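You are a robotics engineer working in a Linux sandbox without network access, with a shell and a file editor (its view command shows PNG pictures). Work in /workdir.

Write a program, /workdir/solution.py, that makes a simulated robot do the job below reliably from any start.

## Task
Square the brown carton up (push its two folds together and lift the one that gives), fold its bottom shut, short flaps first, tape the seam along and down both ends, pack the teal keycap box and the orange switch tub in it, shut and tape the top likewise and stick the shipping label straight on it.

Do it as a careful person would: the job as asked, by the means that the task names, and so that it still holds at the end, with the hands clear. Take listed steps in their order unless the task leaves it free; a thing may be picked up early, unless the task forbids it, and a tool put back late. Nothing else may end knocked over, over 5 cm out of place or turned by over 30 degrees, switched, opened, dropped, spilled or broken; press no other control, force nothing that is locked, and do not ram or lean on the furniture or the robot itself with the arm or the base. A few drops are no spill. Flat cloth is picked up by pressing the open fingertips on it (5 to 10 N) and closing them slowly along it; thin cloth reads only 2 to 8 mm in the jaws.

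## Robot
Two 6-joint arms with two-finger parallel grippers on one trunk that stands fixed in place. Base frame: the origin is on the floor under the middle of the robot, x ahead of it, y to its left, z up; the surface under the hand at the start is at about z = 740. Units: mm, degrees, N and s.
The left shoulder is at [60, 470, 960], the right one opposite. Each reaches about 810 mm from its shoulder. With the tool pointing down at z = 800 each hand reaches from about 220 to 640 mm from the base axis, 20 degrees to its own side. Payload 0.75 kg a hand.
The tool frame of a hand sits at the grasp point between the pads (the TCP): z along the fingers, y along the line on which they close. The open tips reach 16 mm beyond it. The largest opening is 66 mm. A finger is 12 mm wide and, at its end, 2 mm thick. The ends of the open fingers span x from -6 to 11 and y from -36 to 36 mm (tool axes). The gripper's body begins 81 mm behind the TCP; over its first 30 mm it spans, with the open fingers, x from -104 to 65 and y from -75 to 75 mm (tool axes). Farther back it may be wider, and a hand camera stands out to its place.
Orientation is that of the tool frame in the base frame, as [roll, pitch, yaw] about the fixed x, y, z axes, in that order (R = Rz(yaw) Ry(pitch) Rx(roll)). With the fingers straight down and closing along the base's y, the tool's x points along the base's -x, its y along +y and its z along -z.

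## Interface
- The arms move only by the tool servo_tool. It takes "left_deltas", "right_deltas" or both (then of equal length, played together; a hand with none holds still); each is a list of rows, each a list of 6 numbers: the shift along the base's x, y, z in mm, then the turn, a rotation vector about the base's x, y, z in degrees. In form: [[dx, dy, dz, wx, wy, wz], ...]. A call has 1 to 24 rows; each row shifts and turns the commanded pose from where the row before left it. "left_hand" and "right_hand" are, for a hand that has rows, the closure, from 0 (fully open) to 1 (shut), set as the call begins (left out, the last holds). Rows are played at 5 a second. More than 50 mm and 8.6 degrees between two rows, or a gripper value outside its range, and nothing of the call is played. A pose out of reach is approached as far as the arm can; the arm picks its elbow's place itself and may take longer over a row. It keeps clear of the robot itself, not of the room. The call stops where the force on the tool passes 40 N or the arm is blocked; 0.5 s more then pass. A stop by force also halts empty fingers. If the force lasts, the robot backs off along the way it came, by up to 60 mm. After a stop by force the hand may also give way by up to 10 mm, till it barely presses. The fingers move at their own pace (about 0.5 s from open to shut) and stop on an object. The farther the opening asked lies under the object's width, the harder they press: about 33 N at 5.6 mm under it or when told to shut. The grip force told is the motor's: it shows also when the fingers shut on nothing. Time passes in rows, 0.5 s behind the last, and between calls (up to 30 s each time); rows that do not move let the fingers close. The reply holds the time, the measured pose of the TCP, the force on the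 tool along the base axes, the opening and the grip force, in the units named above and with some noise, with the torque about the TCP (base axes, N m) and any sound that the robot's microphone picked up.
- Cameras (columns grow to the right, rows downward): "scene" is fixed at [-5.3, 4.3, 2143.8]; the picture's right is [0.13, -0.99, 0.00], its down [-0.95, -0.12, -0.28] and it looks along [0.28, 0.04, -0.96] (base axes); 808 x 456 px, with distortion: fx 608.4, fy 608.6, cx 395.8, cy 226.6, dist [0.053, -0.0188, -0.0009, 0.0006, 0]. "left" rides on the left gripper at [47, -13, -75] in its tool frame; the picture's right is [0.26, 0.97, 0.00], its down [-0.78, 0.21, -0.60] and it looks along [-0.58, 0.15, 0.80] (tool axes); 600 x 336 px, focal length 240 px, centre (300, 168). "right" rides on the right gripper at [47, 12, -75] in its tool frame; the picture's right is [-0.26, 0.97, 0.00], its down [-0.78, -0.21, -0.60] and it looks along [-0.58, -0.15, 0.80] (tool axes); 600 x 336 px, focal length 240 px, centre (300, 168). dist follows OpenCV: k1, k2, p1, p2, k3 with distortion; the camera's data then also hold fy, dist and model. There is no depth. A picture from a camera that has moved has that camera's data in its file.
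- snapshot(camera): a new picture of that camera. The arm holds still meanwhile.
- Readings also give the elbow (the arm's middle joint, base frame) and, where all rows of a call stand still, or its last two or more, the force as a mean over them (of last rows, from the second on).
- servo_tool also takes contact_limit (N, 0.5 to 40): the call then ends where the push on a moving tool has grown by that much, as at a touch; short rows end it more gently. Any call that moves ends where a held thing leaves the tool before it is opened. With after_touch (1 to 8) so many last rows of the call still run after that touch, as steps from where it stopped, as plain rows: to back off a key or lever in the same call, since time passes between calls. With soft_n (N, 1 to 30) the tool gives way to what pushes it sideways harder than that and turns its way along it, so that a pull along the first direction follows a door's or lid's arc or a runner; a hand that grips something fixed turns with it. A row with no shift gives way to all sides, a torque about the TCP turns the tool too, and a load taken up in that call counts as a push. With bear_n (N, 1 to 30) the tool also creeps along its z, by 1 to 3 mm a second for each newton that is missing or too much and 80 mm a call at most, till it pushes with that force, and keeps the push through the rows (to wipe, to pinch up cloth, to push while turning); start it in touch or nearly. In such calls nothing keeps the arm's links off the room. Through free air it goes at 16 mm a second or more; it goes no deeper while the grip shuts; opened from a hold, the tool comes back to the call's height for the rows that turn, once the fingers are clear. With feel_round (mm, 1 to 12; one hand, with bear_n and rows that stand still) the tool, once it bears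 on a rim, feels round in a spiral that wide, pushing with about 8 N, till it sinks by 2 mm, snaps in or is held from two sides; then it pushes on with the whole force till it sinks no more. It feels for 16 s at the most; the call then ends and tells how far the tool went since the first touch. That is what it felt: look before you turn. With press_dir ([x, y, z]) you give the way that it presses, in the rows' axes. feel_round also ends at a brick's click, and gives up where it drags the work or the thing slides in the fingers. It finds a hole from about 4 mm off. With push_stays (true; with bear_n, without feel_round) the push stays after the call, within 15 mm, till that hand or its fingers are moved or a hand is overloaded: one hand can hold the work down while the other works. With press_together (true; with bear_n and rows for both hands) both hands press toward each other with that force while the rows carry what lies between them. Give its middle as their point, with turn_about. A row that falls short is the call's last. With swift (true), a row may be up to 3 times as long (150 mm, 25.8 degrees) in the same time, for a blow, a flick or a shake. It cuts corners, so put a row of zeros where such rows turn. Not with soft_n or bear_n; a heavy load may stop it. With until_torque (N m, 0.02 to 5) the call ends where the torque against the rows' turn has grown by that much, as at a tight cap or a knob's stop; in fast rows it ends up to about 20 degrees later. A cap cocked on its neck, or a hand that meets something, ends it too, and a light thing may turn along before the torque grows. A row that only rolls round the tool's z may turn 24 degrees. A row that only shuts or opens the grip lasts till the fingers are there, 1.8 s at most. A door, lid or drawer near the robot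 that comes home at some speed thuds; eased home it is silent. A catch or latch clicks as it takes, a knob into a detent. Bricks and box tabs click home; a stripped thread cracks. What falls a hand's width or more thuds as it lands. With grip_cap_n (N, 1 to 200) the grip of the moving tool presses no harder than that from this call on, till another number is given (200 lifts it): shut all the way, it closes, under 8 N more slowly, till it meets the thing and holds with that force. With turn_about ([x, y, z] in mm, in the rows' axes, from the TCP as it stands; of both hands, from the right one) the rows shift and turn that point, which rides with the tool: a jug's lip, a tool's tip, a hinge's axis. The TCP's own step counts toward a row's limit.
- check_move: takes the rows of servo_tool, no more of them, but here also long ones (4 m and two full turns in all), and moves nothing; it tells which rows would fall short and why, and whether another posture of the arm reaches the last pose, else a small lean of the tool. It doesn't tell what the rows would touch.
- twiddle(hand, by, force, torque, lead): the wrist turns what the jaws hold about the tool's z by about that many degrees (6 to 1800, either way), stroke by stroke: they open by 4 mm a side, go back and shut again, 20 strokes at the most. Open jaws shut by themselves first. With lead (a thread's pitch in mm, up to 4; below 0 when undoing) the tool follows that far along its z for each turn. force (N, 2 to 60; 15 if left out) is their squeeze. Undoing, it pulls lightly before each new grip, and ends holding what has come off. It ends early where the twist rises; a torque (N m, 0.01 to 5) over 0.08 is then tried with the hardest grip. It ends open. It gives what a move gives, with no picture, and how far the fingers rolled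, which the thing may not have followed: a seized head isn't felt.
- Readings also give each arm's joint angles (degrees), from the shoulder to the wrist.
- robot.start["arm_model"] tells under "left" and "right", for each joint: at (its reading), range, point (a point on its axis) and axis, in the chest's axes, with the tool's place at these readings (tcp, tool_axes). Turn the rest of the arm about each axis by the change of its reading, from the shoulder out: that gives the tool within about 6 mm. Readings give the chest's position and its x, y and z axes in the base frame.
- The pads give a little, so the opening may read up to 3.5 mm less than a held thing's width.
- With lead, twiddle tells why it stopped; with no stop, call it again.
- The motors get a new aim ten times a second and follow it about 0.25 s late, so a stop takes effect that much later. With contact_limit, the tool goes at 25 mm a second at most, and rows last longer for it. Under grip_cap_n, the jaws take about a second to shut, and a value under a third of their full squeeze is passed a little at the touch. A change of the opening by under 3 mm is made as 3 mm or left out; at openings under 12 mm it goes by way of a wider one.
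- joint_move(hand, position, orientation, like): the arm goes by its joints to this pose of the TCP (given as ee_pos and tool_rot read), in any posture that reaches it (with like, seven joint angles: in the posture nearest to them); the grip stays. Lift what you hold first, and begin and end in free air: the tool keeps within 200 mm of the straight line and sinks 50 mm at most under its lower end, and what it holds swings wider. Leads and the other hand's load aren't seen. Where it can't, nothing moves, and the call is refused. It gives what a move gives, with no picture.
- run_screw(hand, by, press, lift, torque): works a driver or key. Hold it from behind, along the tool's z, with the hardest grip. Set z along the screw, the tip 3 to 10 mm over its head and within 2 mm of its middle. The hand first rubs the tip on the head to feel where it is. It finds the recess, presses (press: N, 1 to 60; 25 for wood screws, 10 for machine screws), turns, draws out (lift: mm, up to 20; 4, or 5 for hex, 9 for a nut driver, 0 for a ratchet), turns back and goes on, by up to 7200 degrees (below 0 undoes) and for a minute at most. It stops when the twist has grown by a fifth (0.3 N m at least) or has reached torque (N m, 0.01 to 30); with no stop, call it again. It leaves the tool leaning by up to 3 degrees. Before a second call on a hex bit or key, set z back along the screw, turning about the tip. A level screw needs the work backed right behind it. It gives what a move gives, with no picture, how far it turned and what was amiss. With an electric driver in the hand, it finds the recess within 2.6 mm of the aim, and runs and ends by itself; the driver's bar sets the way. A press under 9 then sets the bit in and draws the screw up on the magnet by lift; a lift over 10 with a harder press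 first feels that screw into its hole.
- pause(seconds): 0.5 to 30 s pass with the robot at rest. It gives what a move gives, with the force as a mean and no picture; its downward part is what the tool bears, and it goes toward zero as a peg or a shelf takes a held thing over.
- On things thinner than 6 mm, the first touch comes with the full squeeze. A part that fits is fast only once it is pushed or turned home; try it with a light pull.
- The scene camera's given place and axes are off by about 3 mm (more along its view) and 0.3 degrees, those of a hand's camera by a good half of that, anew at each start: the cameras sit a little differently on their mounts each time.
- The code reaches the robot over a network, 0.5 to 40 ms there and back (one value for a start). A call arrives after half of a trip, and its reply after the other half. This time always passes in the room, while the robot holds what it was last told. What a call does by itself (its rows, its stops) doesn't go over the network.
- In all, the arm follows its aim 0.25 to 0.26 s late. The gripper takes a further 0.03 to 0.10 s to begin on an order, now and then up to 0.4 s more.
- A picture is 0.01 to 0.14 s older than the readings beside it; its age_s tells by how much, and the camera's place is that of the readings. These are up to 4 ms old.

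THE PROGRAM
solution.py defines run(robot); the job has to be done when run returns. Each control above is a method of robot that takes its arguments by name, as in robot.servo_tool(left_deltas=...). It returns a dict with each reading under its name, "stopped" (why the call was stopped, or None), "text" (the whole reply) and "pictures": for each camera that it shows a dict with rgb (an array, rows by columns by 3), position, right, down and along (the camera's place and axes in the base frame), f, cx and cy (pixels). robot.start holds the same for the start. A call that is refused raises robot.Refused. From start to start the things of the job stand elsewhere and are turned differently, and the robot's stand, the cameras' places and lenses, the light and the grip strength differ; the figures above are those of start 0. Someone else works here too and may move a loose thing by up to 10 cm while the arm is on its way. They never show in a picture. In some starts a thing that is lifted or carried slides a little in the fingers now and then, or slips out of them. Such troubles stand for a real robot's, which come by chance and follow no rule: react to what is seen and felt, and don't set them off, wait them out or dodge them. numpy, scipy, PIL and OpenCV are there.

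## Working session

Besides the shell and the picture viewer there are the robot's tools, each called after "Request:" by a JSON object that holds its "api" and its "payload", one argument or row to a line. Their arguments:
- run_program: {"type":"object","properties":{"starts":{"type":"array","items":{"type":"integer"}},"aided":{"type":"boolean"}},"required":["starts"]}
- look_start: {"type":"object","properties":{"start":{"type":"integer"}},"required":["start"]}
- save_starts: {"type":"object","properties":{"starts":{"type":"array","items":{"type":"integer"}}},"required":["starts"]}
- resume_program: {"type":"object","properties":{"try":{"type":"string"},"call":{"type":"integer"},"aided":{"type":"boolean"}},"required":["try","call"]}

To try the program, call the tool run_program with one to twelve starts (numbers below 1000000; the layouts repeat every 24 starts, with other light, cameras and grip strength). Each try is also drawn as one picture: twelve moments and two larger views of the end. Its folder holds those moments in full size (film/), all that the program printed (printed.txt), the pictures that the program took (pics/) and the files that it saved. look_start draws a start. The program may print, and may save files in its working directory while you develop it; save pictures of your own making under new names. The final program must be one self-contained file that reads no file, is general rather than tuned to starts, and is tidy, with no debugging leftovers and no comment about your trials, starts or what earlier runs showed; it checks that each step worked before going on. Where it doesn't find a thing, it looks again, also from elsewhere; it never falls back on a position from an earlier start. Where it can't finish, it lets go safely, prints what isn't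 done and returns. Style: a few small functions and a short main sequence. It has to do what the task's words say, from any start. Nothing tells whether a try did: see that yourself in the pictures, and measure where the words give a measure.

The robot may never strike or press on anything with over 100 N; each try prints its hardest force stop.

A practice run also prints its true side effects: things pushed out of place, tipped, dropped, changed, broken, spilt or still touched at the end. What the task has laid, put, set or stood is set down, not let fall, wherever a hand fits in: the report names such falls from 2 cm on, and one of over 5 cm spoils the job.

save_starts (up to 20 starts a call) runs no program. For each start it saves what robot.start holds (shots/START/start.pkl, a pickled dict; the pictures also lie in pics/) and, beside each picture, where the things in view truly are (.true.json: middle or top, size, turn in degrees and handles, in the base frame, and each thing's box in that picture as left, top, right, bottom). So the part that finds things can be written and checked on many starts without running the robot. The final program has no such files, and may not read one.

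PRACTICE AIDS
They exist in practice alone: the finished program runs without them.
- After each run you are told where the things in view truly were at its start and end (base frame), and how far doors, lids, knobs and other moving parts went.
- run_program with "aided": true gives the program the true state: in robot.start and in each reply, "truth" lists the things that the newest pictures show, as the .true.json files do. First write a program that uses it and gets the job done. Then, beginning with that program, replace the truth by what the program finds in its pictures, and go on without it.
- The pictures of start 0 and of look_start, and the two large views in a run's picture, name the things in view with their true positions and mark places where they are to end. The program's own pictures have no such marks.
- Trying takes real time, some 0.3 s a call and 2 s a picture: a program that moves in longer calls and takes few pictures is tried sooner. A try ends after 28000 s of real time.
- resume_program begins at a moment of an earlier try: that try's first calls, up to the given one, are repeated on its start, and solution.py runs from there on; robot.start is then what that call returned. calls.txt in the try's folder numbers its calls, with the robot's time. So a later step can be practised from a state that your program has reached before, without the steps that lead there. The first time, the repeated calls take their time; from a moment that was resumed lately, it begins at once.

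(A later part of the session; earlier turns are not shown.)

```bash
cd /workdir; sed -n 1,330p s2/f_job.py
```

```text
# ---------------------------------------------------------------- helpers of the steps

def hand(point, along, closing, tip=TIP):
    return tip_at(vec(*point), aim(along, closing), tip)


def pushing(frame, T, *force):
    """A goal from a pose and a force that are both given in a frame."""
    return frame @ T, frame[:3, :3] @ vec(*force)


def together(goals):
    """Paths for some arms, from a list of their joint goals."""
    return {arm: [goal[arm] for goal in goals] for arm in goals[0]}


def poses_of(goals):
    return {arm: goal[0] for arm, goal in goals.items()}


def withdraw(rig):
    """Let go of whatever the hands pinch or press, and draw them back. What they carry is lifted."""
    for arm in rig.arms:
        back = UP if len(arm.held) else -arm.pose[:3, 2]
        ways = back, unit(UP + back), UP, unit(shoulder(arm.side) + 400 * UP - origin(arm.pose))
        away = [T for T in (shifted(arm.pose, way * 70) for way in ways) if arm.room(arm.joints(T)) > 2]
        with contextlib.suppress(Failed):
            if arm.opening > 1.5 and not len(arm.held):
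                arm.hold()
                rig.grip({arm: min(arm.opening + 20, OPEN)})
            rig.move({arm: (away + [arm.target])[0]}, step=12)


def persist(rig, step, *arguments, tries=4, look=True):
    """Do a step; where it goes wrong, draw back, look at the carton and do it anew."""
    for attempt in range(1, tries + 1):
        try:
            if look and attempt > 1 and rig.carton and FLAT not in rig.places:
                observe(rig, skew=12)
            return step(rig, *arguments)
        except Failed as trouble:
            trouble_note(step, trouble)  # DEV
            withdraw(rig)
            if attempt == tries:
                raise
            print(f"{trouble}: trying again")


def reaching(rig, arm, choices, **details):
    """A need for site_scores: an arm has to reach one of some lists of poses, which are given in the site's frame."""
    return lambda sites: margins(rig, arm, sites[:, None, None] @ choices, **details)


def site_scores(sites, needs, cost):
    """For some frames, how well the worst need is met there. A need gives the margins of its choices at each frame."""
    score = 10 - cost
    for need in needs:
        hopeful = np.flatnonzero(score > -50)
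        for some in np.split(hopeful, range(40, len(hopeful), 40)):
            score[some] = np.minimum(score[some], need(sites[some]).max(1) - cost[some])
    site_note(sites, score, needs)  # DEV
    return score


def better_site(rig, scores_at, here, *ranges, tolerance=5):
    """The best of all sites in some ranges of x, y and yaw; None if the present place is about as good."""
    sites = np.r_[[here], level(*combinations(*ranges))]
    scores = scores_at(rig, sites)
    return sites[scores.argmax()] if scores[0] < scores.max() - tolerance else None


def remoteness(sites, x, y, yaw, per_degree):
    return norm(vec(origin(sites)[:, 0] - x, origin(sites)[:, 1] - y, per_degree * wrap(yaw_of(sites) - yaw))) / 25


def footprint_gaps(rig, frames, half_length, half_width, but=(), height=30):
    """How far a rectangle keeps from everything but the table's top, at each of some frames."""
    outline = dashed(rectangle(-half_length, half_length, -half_width, half_width, height))[::2, 0]
    return distances(apply(frames, outline), surroundings(rig, but)[1:]).min(-1)


# ---------------------------------------------------------------- carrying the keycap box and the tub

HOVER = pose((40, 0, -125))  # from a grasp to where the hand's camera shows all of the thing
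WIDTHS = {KEYCAPS: 48, TUB: 51, GUN: 22, ON_EDGE: 34, OVERTURNED: 22}
GRASPS = {KEYCAPS: [tip_at(vec(x, 0, 15), rot_z(turn) @ rot_y(180 + tilt))
                    for x in range(-45, 46, 15) for turn in (0, 180) for tilt in (-32, -20, -10, 0, 10, 20, 32)],
          TUB: [pose((0, 0, 50), rot_z(turn) @ rot_y(180 + tilt)) for turn in range(0, 360, 30) for tilt in (-20, -10, 0, 10)]}
SHAPES = {KEYCAPS: [(x, 0, 16, 26) for x in (-45, -15, 15, 45)], TUB: [(0, 0, 20, 30), (0, 0, 42, 30)]}


def in_tool(grasp, spheres):
    return np.c_[apply(inverse(grasp), np.array(spheres)[:, :3]), np.array(spheres)[:, 3]]


def approach(rig, arm, name, plan):
    """Hover over a thing until it shows where the plan has it. plan makes a list of poses that begins with the grasp."""
    for _ in range(4):
        expected = rig.places[name]
        poses = plan(expected)
        found = locate(rig, name, views_from(rig, {arm: poses[0] @ HOVER}))
        period = {GUN: 360, TUB: 1e-3}.get(name, 180)
        turn = wrap(yaw_of(found) - yaw_of(expected), period)
        rig.places[name] = found = pose(origin(found), rot_z(yaw_of(expected) + turn))
        if norm(origin(found) - origin(expected)) < 15 and abs(turn) < 10 and norm(origin(arm.pose) - origin(poses[0])) < 150:
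            return [found @ inverse(expected) @ poses[0], *poses[1:]]
    raise Failed(f"the {name} does not stay in one place")


def check_grip(arm, name):
    if abs(arm.opening - WIDTHS[name]) > 6:
        arm.hold()
        raise Failed(f"the {name} is not in the fingers")


def take_hold(rig, arm, name, pick, opening=OPEN):
    rig.move({arm: raised(pick, 45)}, grips={arm: opening}, grip_cap_n=200)
    rig.settle(arm)
    rig.move({arm: pick}, step=10)
    if origin(arm.pose)[2] > origin(pick)[2] + 8:
        raise Failed(f"a finger came down on the {name}")
    rig.grip({arm: 0})
    check_grip(arm, name)


def let_go(rig, arm, opening, up=100):
    arm.hold()
    rig.grip({arm: opening})
    rig.move({arm: raised(arm.target, up)}, step=15, grip_cap_n=200)


def hover_over_carton(rig, T):
    """Bring the right hand's load to a pose over the carton and see whether that is still there. Returns how it was moved."""
    start = rig.carton.frame
    for _ in range(3):
        moved = rig.carton.frame @ inverse(start)
        travel(rig, {rig.right: moved @ T})
        found = rig.carton.sought(views_of_carton(rig))
        if not found or norm(difference(rig.carton.frame, found.frame)) < 8:
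            return moved
        rig.carton = found
    raise Failed("the carton does not stay in one place")


def set_down(rig, arm, name, put, entry, spare):
    rig.settle(arm)
    rig.follow({arm: [raised(put, 45), raised(put, 22)]}, step=15)
    rig.settle(arm)
    check_grip(arm, name)
    rig.move({arm: put}, step=6)
    let_go(rig, arm, min(WIDTHS[name] + spare, OPEN), 45)
    rig.move({arm: shifted(put, entry)}, step=15)


def picking_margins(rig, arm, name, place):
    picks = place @ np.array(GRASPS[name])
    return margins(rig, arm, np.stack([picks, raised(picks, 30), picks @ HOVER], 1), [rig.carton.blocks() if rig.carton else []], OPEN, [name])


def carry(rig, arm, name, goals, entry=60 * UP, spare=15):
    """Pick a thing up and set it down at the best of some poses, to which it comes from a given offset."""
    around, grasps = rig.carton.blocks() if rig.carton else [], np.array(GRASPS[name])
    puts = np.array(goals) @ grasps[:, None]
    scores = margins(rig, arm, np.stack([puts, raised(puts, 45), shifted(puts, entry)], 2), [around] * 3, WIDTHS[name] + spare, [name])

    def plan(place):
        best = pick_best(arm, np.minimum(picking_margins(rig, arm, name, place), scores.max(1)) - norm(origin(grasps)[:, :2]) / 8)
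        return place @ grasps[best], puts[best, scores[best].argmax()]

    pick, put = approach(rig, arm, name, plan)
    grasp = inverse(rig.places[name]) @ pick
    take_hold(rig, arm, name, pick)
    arm.hold(in_tool(grasp, SHAPES[name]))
    place = rig.places.pop(name)
    try:
        rig.move({arm: raised(pick, 50)}, step=15)
        if rig.carton:
            put = hover_over_carton(rig, shifted(put, entry)) @ put
        else:
            travel(rig, {arm: shifted(put, entry)})
        set_down(rig, arm, name, put, entry, spare)
        place = put @ inverse(grasp)
    except Failed:
        if len(arm.held):
            withdraw(rig)
            travel(rig, {arm: raised(pick, 60)})
            set_down(rig, arm, name, pick, 60 * UP, spare)
        raise
    finally:
        rig.places[name] = place


def free_spots(rig, name, xs, ys, wish, arms):
    """Poses for a thing near a wished place, on the bare table or on the flat carton, within reach of some arms."""
    spots = level(*combinations(xs, ys, range(0, 180, 30)))
    half = vec(*THINGS[name].boxes[0][1][:2])
    things = [block(T, (-75, -65, -9), (100, 65, 9)) for T in rig.places.values()]
    clutter = rig.clutter[(distances(rig.clutter, things) > 0) & (rig.clutter[:, 1] < ys[-1] + 120)][::3]
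    bare = (np.abs(apply(inverse(spots), clutter)[..., :2]) - half).max(-1).min(-1)
    on_flat = (np.abs(apply(inverse(rig.places.get(FLAT, np.eye(4))), origin(spots))[:, :2]) < (175, 115) - half[0]).all(1)
    gap = np.where(on_flat, np.minimum(footprint_gaps(rig, spots, *half, [name, FLAT]), 55), footprint_gaps(rig, spots, *half, [name]))
    stretch = sum(np.maximum(norm((origin(spots) - shoulder(arm.side))[:, :2]) - 570, 0) for arm in arms)
    best = (np.minimum(np.minimum(bare, 25), gap - 45) - norm(origin(spots)[:, :2] - wish) / 8 - stretch).argmax()
    return [spots[best] @ pose((0, 0, 9 * on_flat[best]), rot_z(turn)) for turn in range(0, 360, 180 if name == KEYCAPS else 45)]


def set_aside(rig, name):
    """Move a thing to the right of where the carton is handled, by way of the left hand if need be."""
    left, right = (picking_margins(rig, arm, name, rig.places[name]).max() for arm in rig.arms)
    if right < min(3, left - 6):
        spots = free_spots(rig, name, np.arange(rig.edge + 40, 520, 20), range(-140, 100, 20), (380, -20), rig.arms)
        carry(rig, rig.left, name, spots)
        park(rig, rig.left)
    wish = (rig.edge + 130, -330) if name == KEYCAPS else (rig.edge + 260, -330)
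    carry(rig, rig.right, name, free_spots(rig, name, np.arange(rig.edge + 40, 620, 20), range(-440, -230, 20), wish, [rig.right]))


# ---------------------------------------------------------------- squaring the carton up

PAD = vec(2.5, -33, 16)  # the end of one finger of the open hand
FRONT_WALL = pose((-75, 0, 0))  # the middle of the wall that stays on the table, in the flat carton's frame
CLAMP_SPINS = vec(0, 180, -30, 30, 150, 210)


def fold_poses(gap, heights=(3, 6), angle=0):
    """The left hand as a stop at one fold and a right finger at the other, which is lifted by an angle."""
    late, tilt, radius = max(0, angle - 30) / 60, 25 + angle / 4, gap + np.interp(angle, (9, 16, 45, 90), (149, 147, 145, 146))
    return (hand((-107 - gap, 0, heights[0]), (sin(tilt), 0, -cos(tilt)), (-1, 0, 0)),
            hand((105 + radius * cos(angle), 0, radius * sin(angle) + heights[1] * (1 - late)),
                 (-sin(20 - 13 * late), .55 * late, -cos(20 - 13 * late)), (-1, 0, 0), PAD))


def wedge_pose(angle):
    """The left hand as it bends a short bottom flap into the lying carton."""
    way = 5 + angle / 2.8
    return hand((-105 + 52 * sin(angle) - 7 * cos(angle), -45 - 52 * cos(angle) - 7 * sin(angle), 45),
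                (cos(way) * sin(60), sin(way) * sin(60), -cos(60)), (-1, 0, 0))


def clamp_pose(side, gap, spin, lying=False):
    """An open hand against a short wall, in a frame in the middle of the carton, which leans to the right as it lies."""
    tilt = 10 * (lying and side > 0)
    return hand((-side * (105 + gap), 0, 0), (side * cos(tilt), 0, -sin(tilt)), rot_x(spin) @ UP)


def standing_way(wall, skew=10):
    """Frames of the carton's middle from lying to standing."""
    lying = wall @ pose((90 * sin(skew), -10, 92))
    standing = shifted(lying, (10, 0, 39)) @ pose(axes=rot_x(-90))
    return [lying, *(raised(lying, 120) @ pose(axes=rot_x(-15 * k)) for k in range(7)), raised(standing, 15), raised(standing, -2)]


def clamp_choices(side, way):
    stations = (1, 45), (0, 45), (0, 0), (3, 0), (5, 0), (-1, 0), (-1, 40), (-3, 50)
    return np.array([[way[i] @ clamp_pose(side, gap, spin, i == 0) for i, gap in stations] for spin in CLAMP_SPINS])


def sidestep(sites):
    """How far the carton is slid to the right while its walls rise, so that the right hand still reaches them."""
    return np.clip(origin(sites)[..., 1] - 90, 0, 90)


def squaring_scores(rig, sites):
    def need(arm, choices, opening, share=1):
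        at = reaching(rig, arm, np.array(choices), opening=opening, but=[FLAT])
        return lambda sites: at(sites @ pose(vec(share * sidestep(sites), 0, 0)))

    needs = [need(rig.left, [FRONT_WALL @ [wedge_pose(0), wedge_pose(115)]], 0),
             need(rig.right, [FRONT_WALL @ [fold_poses(0, angle=90)[1]]], OPEN)]
    needs += [need(arm, [[FRONT_WALL @ T]], OPEN * (arm is rig.right), 0) for arm, T in zip(rig.arms, fold_poses(16, (12, 12)))]
    needs += [need(arm, clamp_choices(arm.side, standing_way(FRONT_WALL)), OPEN) for arm in rig.arms]
    cramped = np.maximum(15 - np.minimum(footprint_gaps(rig, sites, 181, 120, [FLAT]), origin(sites)[:, 0] - rig.edge - 90), 0)
    return site_scores(sites, needs, 1.5 * cramped + sidestep(sites) / 20 + remoteness(sites, 380, 100, -100, 7))


PRESS_POINTS = vec(*combinations((-162, -80, 15, 90, 162), (-100, 0, 100)), 9)  # on the flat carton


def press_pose(arm, points):
    """The shut hand on level things, leaning a little so that it reaches both near and far."""
    x, y, _ = np.moveaxis(points - shoulder(arm.side), -1, 0)
    lean = np.interp(np.hypot(x, y), (250, 600, 705), (8, -12, -37))
    return tip_at(points, rot_z(bearing(x, y)) @ rot_y(lean) @ rot_z(-bearing(x, y)) @ rot_y(180))


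def pressable(rig, arm, points, spare):
    """Which points on the flat carton a hand can press on, clear of the things and of the robot itself."""
    cells = grid((0, -400), (900, 800), TABLE + 9, 10)
    gap = gaps(arm, joints(arm.side, press_pose(arm, cells)), hand_spheres(arm, 0), surroundings(rig, [FLAT])[1:])
    column, row = np.int32(np.rint((points - cells[0, 0]) / 10)).T[:2]
    return ((gap[row.clip(0, 119), column.clip(0, 89)].T > 2 + spare) & (points[..., 0] > max(rig.edge + 8, 280) + spare)
            & (np.abs(norm((points - shoulder(arm.side))[..., :2]) - 475) < 230 - spare))


def press_pairs(rig, frames, spare=0):
    """For poses of the flat carton: with which pairs of points under the left and right hands it can be turned."""
    points = np.float32(apply(frames, PRESS_POINTS))
    left, right = (pressable(rig, arm, points, spare) for arm in rig.arms)
    return (left[..., :, None] & right[..., None, :] & (points[..., :, None, 1] - points[..., None, :, 1] > 120 + spare)
            & (norm(PRESS_POINTS[:, None] - PRESS_POINTS) > 230))


def sliding_way(rig, start, goal):
    """Poses through which the flat carton can slide to a goal without touching anything."""
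    start, goal = (np.r_[origin(T)[:2], yaw_of(T)] for T in (start, goal))
    start[2] = goal[2] + wrap(start[2] - goal[2])
    states = vec(*np.meshgrid(goal[0] + 15 * np.arange(-6, 20), goal[1] + 15 * np.arange(-14, 26),
                              np.linspace(goal[2], start[2], int(abs(start[2] - goal[2]) / 9) + 2), indexing="ij"))
    frames, moves = level(*np.moveaxis(states, -1, 0)), list(itertools.product((-1, 0, 1), repeat=3))
    clear = np.minimum(footprint_gaps(rig, frames, 181, 120, [FLAT]), states[..., 0] - rig.edge - 50)
    pairs = np.packbits(press_pairs(rig, frames, 12).reshape(*clear.shape, -1), -1)
    tolls = [(1 + np.maximum(20 - clear, 0) ** 2 / 30) * (norm(move) or 1e6)
             + 500 * abs(move[2]) * ~(pairs & np.roll(pairs, np.negative(move), (0, 1, 2))).any(-1) for move in moves]
    rest = np.full(clear.shape, 1e9)
    rest[6, 14, 0] = 0
    for _ in range(70):
        around = np.lib.stride_tricks.sliding_window_view(np.pad(rest, 1, constant_values=1e9), clear.shape)
        ahead = around.reshape(-1, *clear.shape) + tolls
        rest = np.minimum(rest, ahead.min(0))
    cells = [np.unravel_index(norm((states - start) * (1, 1, 100)).argmin(), clear.shape)]
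    while rest[cells[-1]] and len(cells) < 70:
        cells.append(tuple(np.add(cells[-1], moves[ahead[(slice(None), *cells[-1])].argmin()])))
    log('slide clearance', min(clear[cell] for cell in cells).round(), len(cells), round(rest[cells[0]]), *[np.int32(states[cell]) for cell in cells[::5]])  # DEV
    return level(*np.array([start] + [states[cell] for cell in cells[1:] or cells]).T)


def drag(rig, paths):
    """Press on something with the shut fingertips and lead them along their paths."""
```

```bash
cd /workdir; cat s2/h_main.py; cat s2/c_plan.py
```

```text
# ---------------------------------------------------------------- the job

def clear_table(rig):
    for name in sorted((KEYCAPS, TUB), key=lambda name: origin(rig.places[name])[1]):
        persist(rig, set_aside, name)
    park(rig, rig.right)


def fold_flaps(rig):
    tuck_short_flaps(rig)
    fold_long_flaps(rig)


def fill(rig):
    bring_to_folding(rig)
    spread_long_flaps(rig)
    for name in (KEYCAPS, TUB):
        if name in rig.places:
            pack(rig, name)


STEPS = [(survey, "finding the things"), (clear_table, "making room"), (square_up, "squaring the carton up"),
         (stand_up, "standing it on end"), (fold_flaps, "folding its bottom shut"), (tape_seam, "taping its bottom"),
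         (turn_over, "turning it upright"), (fill, "packing it"), (fold_flaps, "folding its top shut"),
         (tape_seam, "taping its top"), (stick_label, "sticking the label on")]


def run(robot):
    rig = Rig(robot)
    for number, (step, _) in enumerate(STEPS):
        try:
            persist(rig, step)
        except Failed as trouble:
            print(f"Stopped because {trouble}. Not done: {', '.join(name for _, name in STEPS[number:])}.")
            break
    with contextlib.suppress(Failed):
        persist(rig, park, look=False)


# ---------------------------------------------------------------- keeping clear

TIP = vec(2.5, 0, 16)


def block(T, low, high):
    """An obstacle: the box between two corners in the frame T."""
    return T @ pose(np.add(low, high) / 2), np.abs(np.subtract(high, low)) / 2


def bar(a, b, radius):
    return block(pose(a, aim(b - a, (0.1, 1, 0.2))), (-radius, -radius, -radius), (radius, radius, norm(b - a) + radius))


def hand_blocks(T, opening=0):
    wide = opening / 2 + 22
    return [block(T, (-20, -wide, -73), (20, wide, 0)), block(T, (-22, -77, -97), (22, 77, -71)),
            block(T, (0, -28, -97), (65, 28, -68)), block(T, (-124, -26, -145), (0, 26, -92)),
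            block(T, (-42, -42, -230), (42, 42, -97))]


def arm_blocks(arm):
    elbow, wrist, T = chain(arm.side, arm.q + arm.offsets)
    held = [block(T, sphere[:3] - sphere[3], sphere[:3] + sphere[3]) for sphere in arm.held]
    return [bar(shoulder(arm.side), elbow, 50), bar(elbow, wrist, 40)] + hand_blocks(T, arm.opening) + held


def hand_spheres(arm, opening):
    """Spheres (x, y, z, radius) that cover the hand, but for its fingertips."""
    finger = [(7, 4, -6, 6), (11, 9, -24, 10), (16, 13, -44, 13), (10, 13, -62, 14)]
    spheres = [(i * x, j * (y + opening / 2), z, r) for x, y, z, r in finger for i in (1, -1) for j in (1, -1)]
    spheres += [(x, y, -84, 15) for x in (-9, 9) for y in (-62, -31, 0, 31, 62)]
    spheres += [(30, -13 * arm.side, -85, 10), (51, -13 * arm.side, -82, 14), (-50, 0, -124, 14), (-80, 0, -122, 24),
                (-102, 0, -112, 24), (-12, 0, -120, 36), (0, 0, -160, 42), (0, 0, -200, 42)]
    return np.array(spheres, float)


def distances(points, blocks):
    """How far each point is from the nearest block."""
    least = np.full(points.shape[:-1], 999.0)
    for T, half in blocks:
        x, y, z = np.moveaxis(np.abs((points - origin(T)) @ T[:3, :3]) - half, -1, 0)
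        outside = np.sqrt(np.maximum(x, 0) ** 2 + np.maximum(y, 0) ** 2 + np.maximum(z, 0) ** 2)
        least = np.minimum(least, outside + np.minimum(np.maximum(np.maximum(x, y), z), 0))
    return least


def gaps(arm, q, spheres, blocks, weights=1.0):
    """The least gap that postures leave between the blocks and the forearm or some spheres on the hand."""
    elbow, wrist, T = chain(arm.side, q)
    forearm = distances(np.linspace(wrist, elbow, 6), blocks).min(0) - 35
    return np.minimum(forearm, ((distances(apply(T, spheres[:, :3]), blocks) - spheres[:, 3]) * weights).min(-1))


def surroundings(rig, but=()):
    """The furniture and the things on the table, without the carton."""
    things = [block(T, *box) for name, T in rig.places.items() if name not in but for box in THINGS[name].boxes]
    return rig.furniture + things


def margins(rig, arm, choices, obstacles=(), opening=0, but=(), flipped=False, held=()):
    """For lists of tool poses, how clear each keeps of the joints' ends and of the obstacles, less some for strain.

    obstacles holds a list of further blocks for each of the first poses of a list."""
    q, spheres = joints(arm.side, choices, flipped), np.r_[hand_spheres(arm, opening), np.reshape(held, (-1, 4))]
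    weights = np.ones(len(spheres))
    weights[:16] = 90 / (16 - spheres[:16, 2])  # a small gap will do near the fingertips
    score = np.minimum(3 * arm.room(q).min(-1) - 12, 20)
    reached = (score > -7.5) & (np.abs(np.diff(q, axis=-2)) < 120).all((-1, -2))
    for i, near in itertools.zip_longest(range(choices.shape[-3]), obstacles, fillvalue=[]):
        score[reached] = np.minimum(score[reached], gaps(arm, q[reached, i], spheres, surroundings(rig, but) + near, weights))
    return np.where(reached, score - np.abs(np.abs(q[..., 3:]) - vec(0, 60, 0)).max(-2).sum(-1) / 60, -999)


def hand_gaps(arm, choices, obstacles, opening):
    """For lists of tool poses, how clear the hand itself keeps of some obstacles."""
    spheres = hand_spheres(arm, opening)
    return (distances(apply(choices, spheres[:, :3]), obstacles) - spheres[:, 3]).min((-1, -2))


def pick_best(arm, scores):
    plan_note(arm, scores)  # DEV
    if scores.max() < -40:
        raise Failed(f"the {arm.name} hand cannot get to where it is needed")
    return scores.argmax()


def best_of(rig, arm, choices, *details, cost=0.0):
    """The number of the list of tool poses with the best margin."""
    return pick_best(arm, margins(rig, arm, np.asarray(choices), *details) - cost)


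def best_poses(rig, arm, choices, *details, **more):
    return choices[best_of(rig, arm, choices, *details, **more)]


def tip_at(point, axes, tip=TIP):
    return pose(point - axes @ tip, axes)


def leaning(*tilts):
    """Tool axes that lean every way and are rolled every way."""
    tilt, way, spin = combinations(tilts, range(0, 360, 15), range(0, 360, 30))
    return rot_z(way) @ rot_y(180 - tilt) @ rot_z(spin)


def best_axes(rig, arm, poses_for, obstacles, tilts):
    """The best way to lean the shut hand, for the list of poses that poses_for makes of tool axes."""
    axes = leaning(*tilts)
    return axes[best_of(rig, arm, np.stack(poses_for(axes), 1), obstacles)]


def route(rig, arm, goal, opening):
    """Postures on a short and clear way to a posture, and the gap by which that way is worse than its ends."""
    blocks = surroundings(rig) + arm_blocks(rig.other(arm)) + (rig.carton.blocks() if rig.carton else [])
    spheres = np.r_[hand_spheres(arm, opening), arm.held, [(2, -opening / 2, 10, 7), (2, opening / 2, 10, 7)]]
    start, ends = arm.posture, forward(arm.side, np.array([arm.posture, goal]))
    wanted = min(20, gaps(arm, np.array([start, goal]), spheres, blocks).min() - 1)
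    for count, lift, stray in ((1, 0, 0), (30, 120, 0), (60, 220, 12), (150, 280, 30)):
        chance = np.random.default_rng(count)
        lifted = arm.joints(shifted(ends, chance.uniform((-.3, -.3, 0), (.3, .3, 1), (count, 2, 3)) * lift))
        middle = lifted.mean(1) + chance.normal(0, stray, (count, 6)) * vec(1, 1, 1, .5, .5, .5)
        ways = np.stack(np.broadcast_arrays(start, lifted[:, 0], middle, lifted[:, 1], goal), 1)
        q = np.linspace(ways[:, :-1], ways[:, 1:], 9 if lift else 16)
        clear = gaps(arm, q, spheres, blocks)
        reached = arm.room(q[..., 1:, :]).min((0, 2)) > min(3, arm.room(np.array([start, goal])).min() - 1)
        reached &= q[..., 2].min((0, 2)) > min(start[2], goal[2], 45) - 3
        worst = np.where(reached, clear.min((0, 2)) - wanted, -99)
        cost = np.abs(np.diff(ways, axis=1)).sum(1) @ vec(1, 1, 1, 1, 1, .3) / 20 + np.maximum(25 - clear, 0).mean((0, 2))
        best = (cost - 20 * np.minimum(worst, 0)).argmin()
        if worst[best] >= 0:
            break
    return ways[best, 1:] if lift else [goal], min(worst[best], 0) + max(wanted - 4, 0)


def travel(rig, goals, opening=None):
    """Bring each arm in turn to its pose, round whatever is in the way, and set the fingers meanwhile."""
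    waiting = list(goals)
    for _ in range(2 * len(goals)):
        arm = waiting.pop(0)
        width = opening[arm] if isinstance(opening, dict) else opening
        way, margin = route(rig, arm, arm.joints(goals[arm]), max(width or 0, arm.opening))
        route_note(arm, way, margin)  # DEV
        if margin < -6 or waiting and gaps(arm, way[-1], hand_spheres(arm, OPEN), arm_blocks(waiting[0])) < 10:
            waiting.append(arm)
            continue
        arm.trim = np.zeros(6)
        rig.follow({arm: list(forward(arm.side, np.array(way)))}, by_joints=True, step=40, turn=7.5,
                   grips=None if width is None else {arm: width})
        if arm.adrift:
            rig.jump(arm, arm.posture)
        if not waiting:
            return
    raise Failed(f"the {waiting[0].name} arm finds no clear way")
```

```bash
cd /workdir; sed -n '330,$p' s2/f_job.py
```

```text
    """Press on something with the shut fingertips and lead them along their paths."""
    travel(rig, {arm: raised(path[0], 70) for arm, path in paths.items()}, 0)
    rig.move({arm: raised(path[0], 14) for arm, path in paths.items()}, step=12)
    rig.move({arm: (path[0], -8 * UP) for arm, path in paths.items()}, step=7)
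    rig.follow({arm: [(b, 3 * unit(origin(b) - origin(a) + 1e-6) - 8 * UP) for a, b in zip(path, path[1:])]
                for arm, path in paths.items()}, step=14, batch=12)
    rig.follow({arm: [(path[-1], -8 * UP), raised(path[-1], 15), raised(path[-1], 70)] for arm, path in paths.items()}, step=15)


def slide_flat(rig, way):
    """Slide the flat carton along the first stretch of a way: with two fingertips, or straight with one."""
    lengths = np.cumprod(press_pairs(rig, way), 0).sum(0)
    apart = norm(PRESS_POINTS[:, None] - PRESS_POINTS)
    pair = np.unravel_index((lengths * (apart + 200)).argmax(), lengths.shape)
    straight = np.sum(np.abs(yaw_of(way) - yaw_of(way[0])) < 0.01)
    if max(lengths[pair], straight) < 2:
        raise Failed("the flat carton cannot be turned where it lies")
    if lengths[pair] >= straight:
        points = {arm: apply(way[:lengths[pair]], PRESS_POINTS[i]) for arm, i in zip(rig.arms, pair)}
    else:
        points = {rig.left: apply(way[:straight], (15, 0, 9))}
    drag(rig, {arm: press_pose(arm, along) for arm, along in points.items()})
    rig.places[FLAT] = way[len(points[rig.left]) - 1]


def place_flat(rig):
    """Bring the flat carton to where both hands can square it up."""
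    for _ in range(10):
        park(rig, rig.right)
        place = locate(rig, FLAT, views_from(rig, {rig.left: vantage(rig, rig.left, origin(rig.places[FLAT]), 400, (10, 25))}))
        site = better_site(rig, squaring_scores, place, np.arange(rig.edge + 105, 470, 15), range(40, 260, 15), (-92, -100, -108, -116))
        if site is None:
            return place
        slide_flat(rig, sliding_way(rig, place, site))
    raise Failed("the flat carton does not slide to a free place")


def push_folds(rig):
    """Push the two folds together and lift the one that gives until the walls stand. Returns the lower wall's frame."""
    site = place_flat(rig)

    def wall(angle):
        return site @ FRONT_WALL @ pose((np.interp(angle, (28, 90), (0, sidestep(site))), 0, 0))

    def both(gap, heights, push=0, angle=0, down=0):
        return {arm: pushing(wall(angle), T, arm.side * push, 0, -down) for arm, T in zip(rig.arms, fold_poses(gap, heights, angle))}

    def tips():
        return np.array([apply(rig.left.pose, TIP), apply(rig.right.pose, PAD)])

    def span():
        return norm(np.subtract(*tips()))

    travel(rig, poses_of(both(16, (70, 70))), {rig.left: 0, rig.right: OPEN})
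    rig.move(both(16, (10, 10)))
    rig.move(both(16, (-6, -6), down=3), step=5)
    wanted = tips()[:, 2] + (3.5, 6)
    heights = wanted - TABLE
    for _ in range(8):
        rig.move(both(14, heights + 10))
        for goals in (both(6, heights), both(0, heights, 3), both(0, heights, 21)):
            rig.move(goals, step=4)
            miss = wanted - tips()[:, 2]
            log('fold miss', miss, 'span', round(span(), 1))  # DEV
            if span() < 345:
                rig.move(both(14, heights + 2), step=8)
                raise Failed("the fingers slid over the folds")
            if np.abs(miss).max() > 2.2:
                heights = heights + miss
                break
        else:
            before = span()
            rig.move(both(0, heights, 21, 9), step=5, batch=1)
            rig.follow(together([both(0, heights, 17, 16), both(0, heights, 10, 28)]), step=10, batch=1)
            log('gain', round(before - span(), 1))  # DEV
            if 5 < before - span() < 25:
                rig.follow(together([both(0, heights, push, angle) for push, angle in ((5, 45), (3, 60), (2, 75), (2, 90))]), step=8)
                return wall(90)
            rig.move(both(0, heights, 5), step=10)
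        rig.move(both(14, heights + 2), step=6)
    raise Failed("no fold of the flat carton gives")


def wedge_open(rig, wall):
    """While the right finger holds the walls up, bend a short flap in so that they stay so."""
    left, right = rig.arms
    rig.move({right: pushing(wall, fold_poses(-6, (0, 0), 90)[1], -2, 0, -24)}, step=6)
    rig.move({left: wall @ shifted(fold_poses(0, angle=90)[0], (-35, 0, 67))})
    rig.move({left: wall @ shifted(wedge_pose(0), (-30, 0, 40))}, by_joints=True)
    rig.move({left: wall @ shifted(wedge_pose(0), (-12, 0, 0))})
    rig.follow({left: [pushing(wall, wedge_pose(angle), *vec(cos(angle), sin(angle), 0) * min(3, angle / 10))
                       for angle in range(0, 116, 23)]}, step=10, batch=3)
    rig.follow({left: [wall @ T for T in (*map(wedge_pose, (85, 55, 20)), shifted(wedge_pose(0), (-30, 0, 40)))]}, step=15)
    rig.move({right: shifted(right.pose, wall[:3, :3] @ (10, 0, 20))}, step=8)
    rig.move({right: shifted(right.pose, wall[:3, :3] @ (40, 0, 50))})


def square_up(rig):
    rig.carton = None
    wall = push_folds(rig)
    wedge_open(rig, wall)
    rig.carton = LyingCarton(wall, UPSIDE_DOWN, 6, (50, 0, 0, 0))
    observe(rig, skew=15)
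    del rig.places[FLAT]


def stand_up(rig):
    """Take the lying carton between both hands and stand it bottom up."""
    carton = rig.carton
    if not isinstance(carton, LyingCarton):
        return
    lying, *_, standing = way = standing_way(raised(carton.frame, -carton.top), carton.skew)
    spins = {arm: CLAMP_SPINS[best_of(rig, arm, clamp_choices(arm.side, way), (), OPEN, cost=6 * np.abs(sin(CLAMP_SPINS)))]
             for arm in rig.arms}

    def both(frame, gap, push=0):
        return {arm: pushing(frame, clamp_pose(arm.side, gap, spins[arm], frame is lying), arm.side * push, 0, 0) for arm in rig.arms}

    travel(rig, poses_of(both(way[1], 45)), OPEN)
    rig.move(both(lying, 45))
    rig.follow(together([both(lying, 0), both(lying, 0, 9)]), step=8)
    rig.carton = Carton(standing @ pose((0, 0, -17), rot_x(90) @ rot_z(180)), UPSIDE_DOWN, carton.skew, carton.flaps)
    rig.follow(together([both(frame, 0, 9) for frame in way[1:-1]]), step=15, turn=6, batch=12)
    rig.follow(together([both(standing, 0, 9), both(raised(standing, 2), 6)]), step=5)
    rig.follow(together([both(raised(standing, 5), 40), both(way[-3], 50)]), step=15)
    try:
        observe(rig, skew=15)
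    except Failed:
        rig.carton = carton
        raise


# ---------------------------------------------------------------- moving the standing carton

def crampedness(rig, sites, half_length=109):
    return np.maximum(25 - np.minimum(footprint_gaps(rig, sites, half_length, 79), origin(sites)[:, 0] - rig.edge - 65), 0)


def swivel(rig, way):
    """Draw the open carton along a way by a long flap."""
    arm, carton = rig.left, rig.carton
    which = RIGHT if carton.flaps[LEFT] > 25 else LEFT
    flap = inverse(carton.frame) @ carton.flap(which, carton.flaps[which])
    pinches = [flap @ pose((0, 0, FLAP - 35), rot_x(tilt) @ aim(-UP, (spin, 0, 0))) for spin in (1, -1) for tilt in (-20, 0, 20)]
    choices = [[way[0] @ pinch @ pose((0, 0, -70)), *(way @ pinch), way[-1] @ pinch @ pose((0, 0, -70))] for pinch in pinches]
    above, *path, away = best_poses(rig, arm, choices, (), 40)
    travel(rig, {arm: above}, 40)
    rig.move({arm: path[0]}, step=15)
    rig.grip({arm: 0})
    rig.follow({arm: path[1:]}, step=12)
    rig.grip({arm: 30})
    rig.move({arm: away})


def corner_pose(side, end, turn, spin, tilt, gap=0, up=0):
    """An open hand astride one of the carton's upright edges, in the frame of the top."""
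    inward = bearing(-end * side, -side)
    between = vec(109 * end * side, 79 * side, up - 30) + rot_z(inward - end * turn) @ (33, 0, 0)
    facing = rot_z(inward + end * turn)
    return tip_at(between - facing @ (4 + gap, 0, 0), facing @ rot_y(180 - tilt) @ rot_z(spin))


def slide_shut(rig, way):
    """Slide the shut carton along a way, with two opposite corners in the open hands."""
    stations = (0, 24, 80), (0, 24), (0,), (len(way) // 2,), (-1,), (-1, 24), (-1, 24, 80)

    def best_hold(arm, end):
        holds = list(itertools.product([end], (19, 8, 26), (0, 180), (35, 45, 55)))
        choices = np.array([[way[i] @ corner_pose(arm.side, *hold, *off) for i, *off in stations] for hold in holds])
        scores = margins(rig, arm, choices, (), OPEN) - np.abs(np.array(holds)[:, 1] - 19) / 3
        return scores.max(), holds[scores.argmax()]

    best = max(({arm: best_hold(arm, end) for arm in rig.arms} for end in (1, -1)), key=lambda pair: min(pair.values()))

    def both(frame, *off, push=0):
        poses = {arm: frame @ corner_pose(arm.side, *hold, *off) for arm, (_, hold) in best.items()}
        return {arm: (T, push * unit(origin(poses[rig.other(arm)]) - origin(T))) for arm, T in poses.items()}

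    travel(rig, poses_of(both(way[0], 24, 80)), OPEN)
    rig.follow(together([both(way[0], 24), both(way[0], 10)]), step=15)
    rig.follow(together([both(frame, push=2.5) for frame in way]), step=8, turn=3, batch=12)
    rig.follow(together([both(way[-1], 24), both(way[-1], 24, 80)]), step=12)


def bring(rig, move, scores_at, yaws):
    """Move the carton until it stands about as well as it can."""
    for attempt in range(5):
        carton = rig.carton
        site = better_site(rig, scores_at, raised(carton.frame, -carton.top), np.arange(max(rig.edge + 100, 320), 440, 12),
                           range(-40, 150, 15), yaws, tolerance=5 + 2 * attempt)
        if site is None:
            return
        move(rig, stepped(carton.frame, difference(carton.frame, raised(site, carton.top)) * np.linspace(0, 1, 6)[:, None]))
        rig.carton = Carton(site, carton.top, carton.skew, carton.flaps)
        observe(rig, skew=abs(carton.skew) + 5)
    raise Failed("the carton does not go where it is needed")


# ---------------------------------------------------------------- folding the flaps

LED = 49  # the angle to which the right long flap is led over the short ones


def sprung(angle):
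    """The angle to which a flap springs back from an angle that it was creased to."""
    return np.sign(angle) * np.clip(0.6 * abs(angle) - 7, 0, 70)


def push_along(rig, paths):
    """Lead hands along their paths a little at a time, and give up where they are held back."""
    for first in range(0, len(next(iter(paths.values()))), 2):
        rig.follow({arm: path[first:first + 2] for arm, path in paths.items()}, step=10)
        if max(norm(origin(arm.pose) - origin(arm.target)) for arm in paths) > 24:
            raise Failed("a flap is stuck")


class Stroke:
    """A plan for a fingertip that pushes a flap to an angle.

    holds are choices for the hand's pose about that fingertip, and force is the push on the flap, outward."""
    opening = 0

    def __init__(self, rig, arm, flap, end, holds, force, obstacles):
        self.arm, self.carton, self.flap, self.holds, self.force = arm, rig.carton, flap, holds, force
        self.begin, self.end = min(rig.carton.flaps[flap], 50), end
        choices = [self.spot(angle) for angle in np.linspace(self.begin, end, 4)] + [self.start(), self.release()[-1]]
        self.holds = holds[best_of(rig, arm, np.stack(choices, 1), [obstacles] * 5, self.opening)]

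    def spot(self, angle, off=0, up=0):
        point = self.touch(angle) - (off * np.sign(self.force), 0, 0)
        return shifted(self.holds, apply(self.carton.flap(self.flap, angle), point) + up * UP)

    def start(self):
        return self.spot(self.begin, 20, 50)

    def bend(self):
        return [(self.spot(angle), self.carton.flap(self.flap, angle)[:3, 0] * self.force * min(1, i / 2))
                for i, angle in enumerate(np.linspace(self.begin, self.end, 10))]

    def release(self):
        angles = np.linspace(self.end, sprung(self.end), 4)[1:]
        return [self.spot(angle, 6 if self.end > 100 else 20) for angle in angles] + [self.spot(angles[-1], 20, 50)]


class Tucking(Stroke):
    """Folds a short flap into the carton."""

    def __init__(self, rig, arm, flap):
        super().__init__(rig, arm, flap, 110, tip_at(0, leaning(10, 20, 28, 36)), -4, own_half(rig.carton, flap))

    def touch(self, angle):
        return vec(4 + max(0, 45 - angle) / 5, 0, 57)


class Wedging(Stroke):
    """Folds the far short flap in between the long walls, which keeps them square, with the inner finger of the open hand.

    The outer finger ends behind the wall, as a stop against the other hand's push."""
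    opening = OPEN

    def __init__(self, rig):
        super().__init__(rig, rig.left, FAR, 110, straddles(rig.carton, FAR, (5, 12, 20), range(-20, 21, 5)), -4, own_half(rig.carton, FAR))

    def touch(self, angle):
        return vec(2 + max(0, 30 - angle) / 4, 0, 57 / sin(max(angle, 90)))


class Spreading(Stroke):
    """Bends a long flap outward."""

    def __init__(self, rig, arm, flap):
        super().__init__(rig, arm, flap, -85, tip_at(0, leaning(10, 20, 28)), 4, own_half(rig.carton, flap))

    def touch(self, angle):
        return vec(-4, 0, 56)


class Shutting(Stroke):
    """Folds a long flap in with the inner finger of the open hand. The outer one ends beside the wall, as a stop."""
    opening = OPEN

    def __init__(self, rig, arm, end):
        flap = LEFT if arm is rig.left else RIGHT
        super().__init__(rig, arm, flap, end, straddles(rig.carton, flap, [20], range(-30, 31, 10)), -5, arm_blocks(rig.other(arm)))

    def touch(self, angle):
        return vec(3 + max(0, -angle) / 3, -30 * self.arm.side, 56)


def own_half(carton, flap):
    """What a hand at a flap has to keep clear of: the neighbouring walls and flaps, and the other hand's half of the carton."""
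    return carton.blocks(range(1 - flap % 2, 8, 2)) + [block(carton.flap(flap, 0), (-400, -180, 0), ((-107, -68)[flap % 2], 180, 400))]


def straddles(carton, flap, tilts, leans):
    """Poses of an open hand about its inner fingertip, with the outer one lower and beyond the hinge of a flap."""
    return np.array([tip_at(0, carton.flap(flap, 0)[:3, :3] @ rot_y(tilt) @ aim(-UP, (spin, 0, 0)) @ rot_y(lean), PAD * (1, spin, 1))
                     for spin in (1, -1) for tilt in tilts for lean in leans])


def push_flaps(rig, strokes, in_turn=False):
    """Push flaps, each with its hand, and let them spring back."""
    travel(rig, {stroke.arm: stroke.start() for stroke in strokes}, {stroke.arm: stroke.opening for stroke in strokes})
    rig.move({stroke.arm: stroke.spot(stroke.begin, 18) for stroke in strokes})
    for group in [[stroke] for stroke in strokes] if in_turn else [strokes]:
        push_along(rig, {stroke.arm: stroke.bend() for stroke in group})
    let_spring(rig, strokes)


def let_spring(rig, strokes):
    rig.wait()
    rig.follow({stroke.arm: stroke.release() for stroke in strokes}, step=14)
    for stroke in strokes:
        rig.carton.flaps[stroke.flap] = sprung(stroke.end)


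def pinch_pose(carton, angle, spin, back=0, inward=0):
    """The right hand round the near end of the right long flap."""
    return carton.flap(RIGHT, angle) @ hand((-inward, -56 - back * sin(50), 10 + back * cos(50)), (0, sin(50), -cos(50)), (spin, 0, 0))


def pinch_choices(carton):
    return np.array([[pinch_pose(carton, angle, spin, back) for angle, back in ((-10, 0), (LED, 0), (LED, 100))] for spin in (1, -1)])


def lead_long_flap(rig, spin):
    """The short flaps stand up enough to block the long ones: hold them down and lead the right long flap over them."""
    (left, right), carton = rig.arms, rig.carton
    first = np.clip(carton.flaps[RIGHT], -15, 20)

    def on_short(axes, angle, off=4, up=0):
        return tip_at(apply(carton.flap(FAR, angle), (off, 8, 50)) + (up - 2) * UP, axes)

    leaned = Carton(carton.frame, carton.top, carton.skew, (90, carton.flaps[LEFT], 90, LED))
    axes = best_axes(rig, left, lambda axes: [on_short(axes, 95), on_short(axes, 50, 15, 50)],
                     [leaned.blocks((1, 5, 7)) + hand_blocks(pinch_pose(carton, LED, spin))], (10, 20, 28))
    above = pinch_pose(carton, first, spin, inward=5)
    travel(rig, {left: on_short(axes, 50, 15, 50), right: raised(above, 90)}, {left: 0, right: 56})
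    rig.settle(right)
    push_along(rig, {left: [on_short(axes, 50, 15), on_short(axes, 75), (on_short(axes, 97), -1.5 * UP)],
                     right: [raised(above, 45), raised(above, 18), pinch_pose(carton, first, spin)]})
    rig.move({right: (pinch_pose(carton, 22, spin), -5 * UP)})
    rig.grip({right: 0})
    if right.opening < 1.5:
        raise Failed("the long flap is not between the fingers")
    rig.follow({right: [(pinch_pose(carton, angle, spin), -down * UP) for angle, down in ((31, 6), (40, 4), (LED, 0))]}, step=10, turn=4, batch=3)
    rig.move({left: on_short(axes, 90, up=100)})
    carton.flaps[[FAR, NEAR, RIGHT]] = 88, 88, LED


def press_flat(rig, arm):
    """Press the long flap on a hand's side flat and keep it so. Returns the stroke."""
    stroke = Shutting(rig, arm, 97)
    travel(rig, {arm: stroke.start()}, OPEN)
    rig.move({arm: stroke.spot(stroke.begin, 18)})
    push_along(rig, {arm: stroke.bend()})
    rig.carton.flaps[stroke.flap] = 90
    return stroke


def crease_long_flaps(rig):
    """Press the long flaps flat in turn, while the other hand holds the short flaps down and the carton in place."""
    (left, right), carton = rig.arms, rig.carton
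    if carton.flaps[[LEFT, RIGHT]].max() > 33:
        strokes = [press_flat(rig, arm) for arm in rig.arms[::1 if carton.flaps[LEFT] > carton.flaps[RIGHT] else -1]]
    else:
        spin = (1, -1)[best_of(rig, right, pinch_choices(carton))]
        lead_long_flap(rig, spin)
        strokes = [press_flat(rig, left)]
        rig.move({right: pinch_pose(carton, LED - 8, spin, inward=-9)}, step=3, grips={right: 38})
        rig.move({right: pinch_pose(carton, LED - 8, spin, 100, -9)}, step=12)
        carton.flaps[RIGHT] = sprung(LED)
        strokes.append(press_flat(rig, right))
    let_spring(rig, strokes)
    carton.flaps[[FAR, NEAR]] = 88


def tuck_short_flaps(rig):
    for _ in range(4):
        angles = rig.carton.flaps
        if angles[[FAR, NEAR]].min() > 52 and abs(rig.carton.skew) < 9:
            return
        slack = rig.carton.top == UPSIDE_DOWN
        push_flaps(rig, [Wedging(rig) if slack else Tucking(rig, rig.left, FAR), Tucking(rig, rig.right, NEAR)], in_turn=slack)
        observe(rig, skew=15)
    raise Failed("the short flaps do not stay folded")


def fold_long_flaps(rig):
    """Crease both long flaps so that they lean far over the short ones."""
    for _ in range(6):
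        angles = rig.carton.flaps[[LEFT, RIGHT]]
        if angles.min() > 35:
            return
        bring_to_folding(rig)
        if angles.min() < -18:
            push_flaps(rig, [Shutting(rig, arm, 8) for arm in rig.arms])
        else:
            crease_long_flaps(rig)
        observe(rig)
    raise Failed("the long flaps do not fold over the short ones")


def folding_scores(rig, sites):
    needs = [reaching(rig, rig.right, raised(pinch_choices(Carton(np.eye(4), rig.carton.top)), -TABLE))]
    return site_scores(sites, needs, crampedness(rig, sites) + remoteness(sites, 380, 45, 26, 12))


def bring_to_folding(rig):
    bring(rig, swivel, folding_scores, range(18, 35, 4))
```

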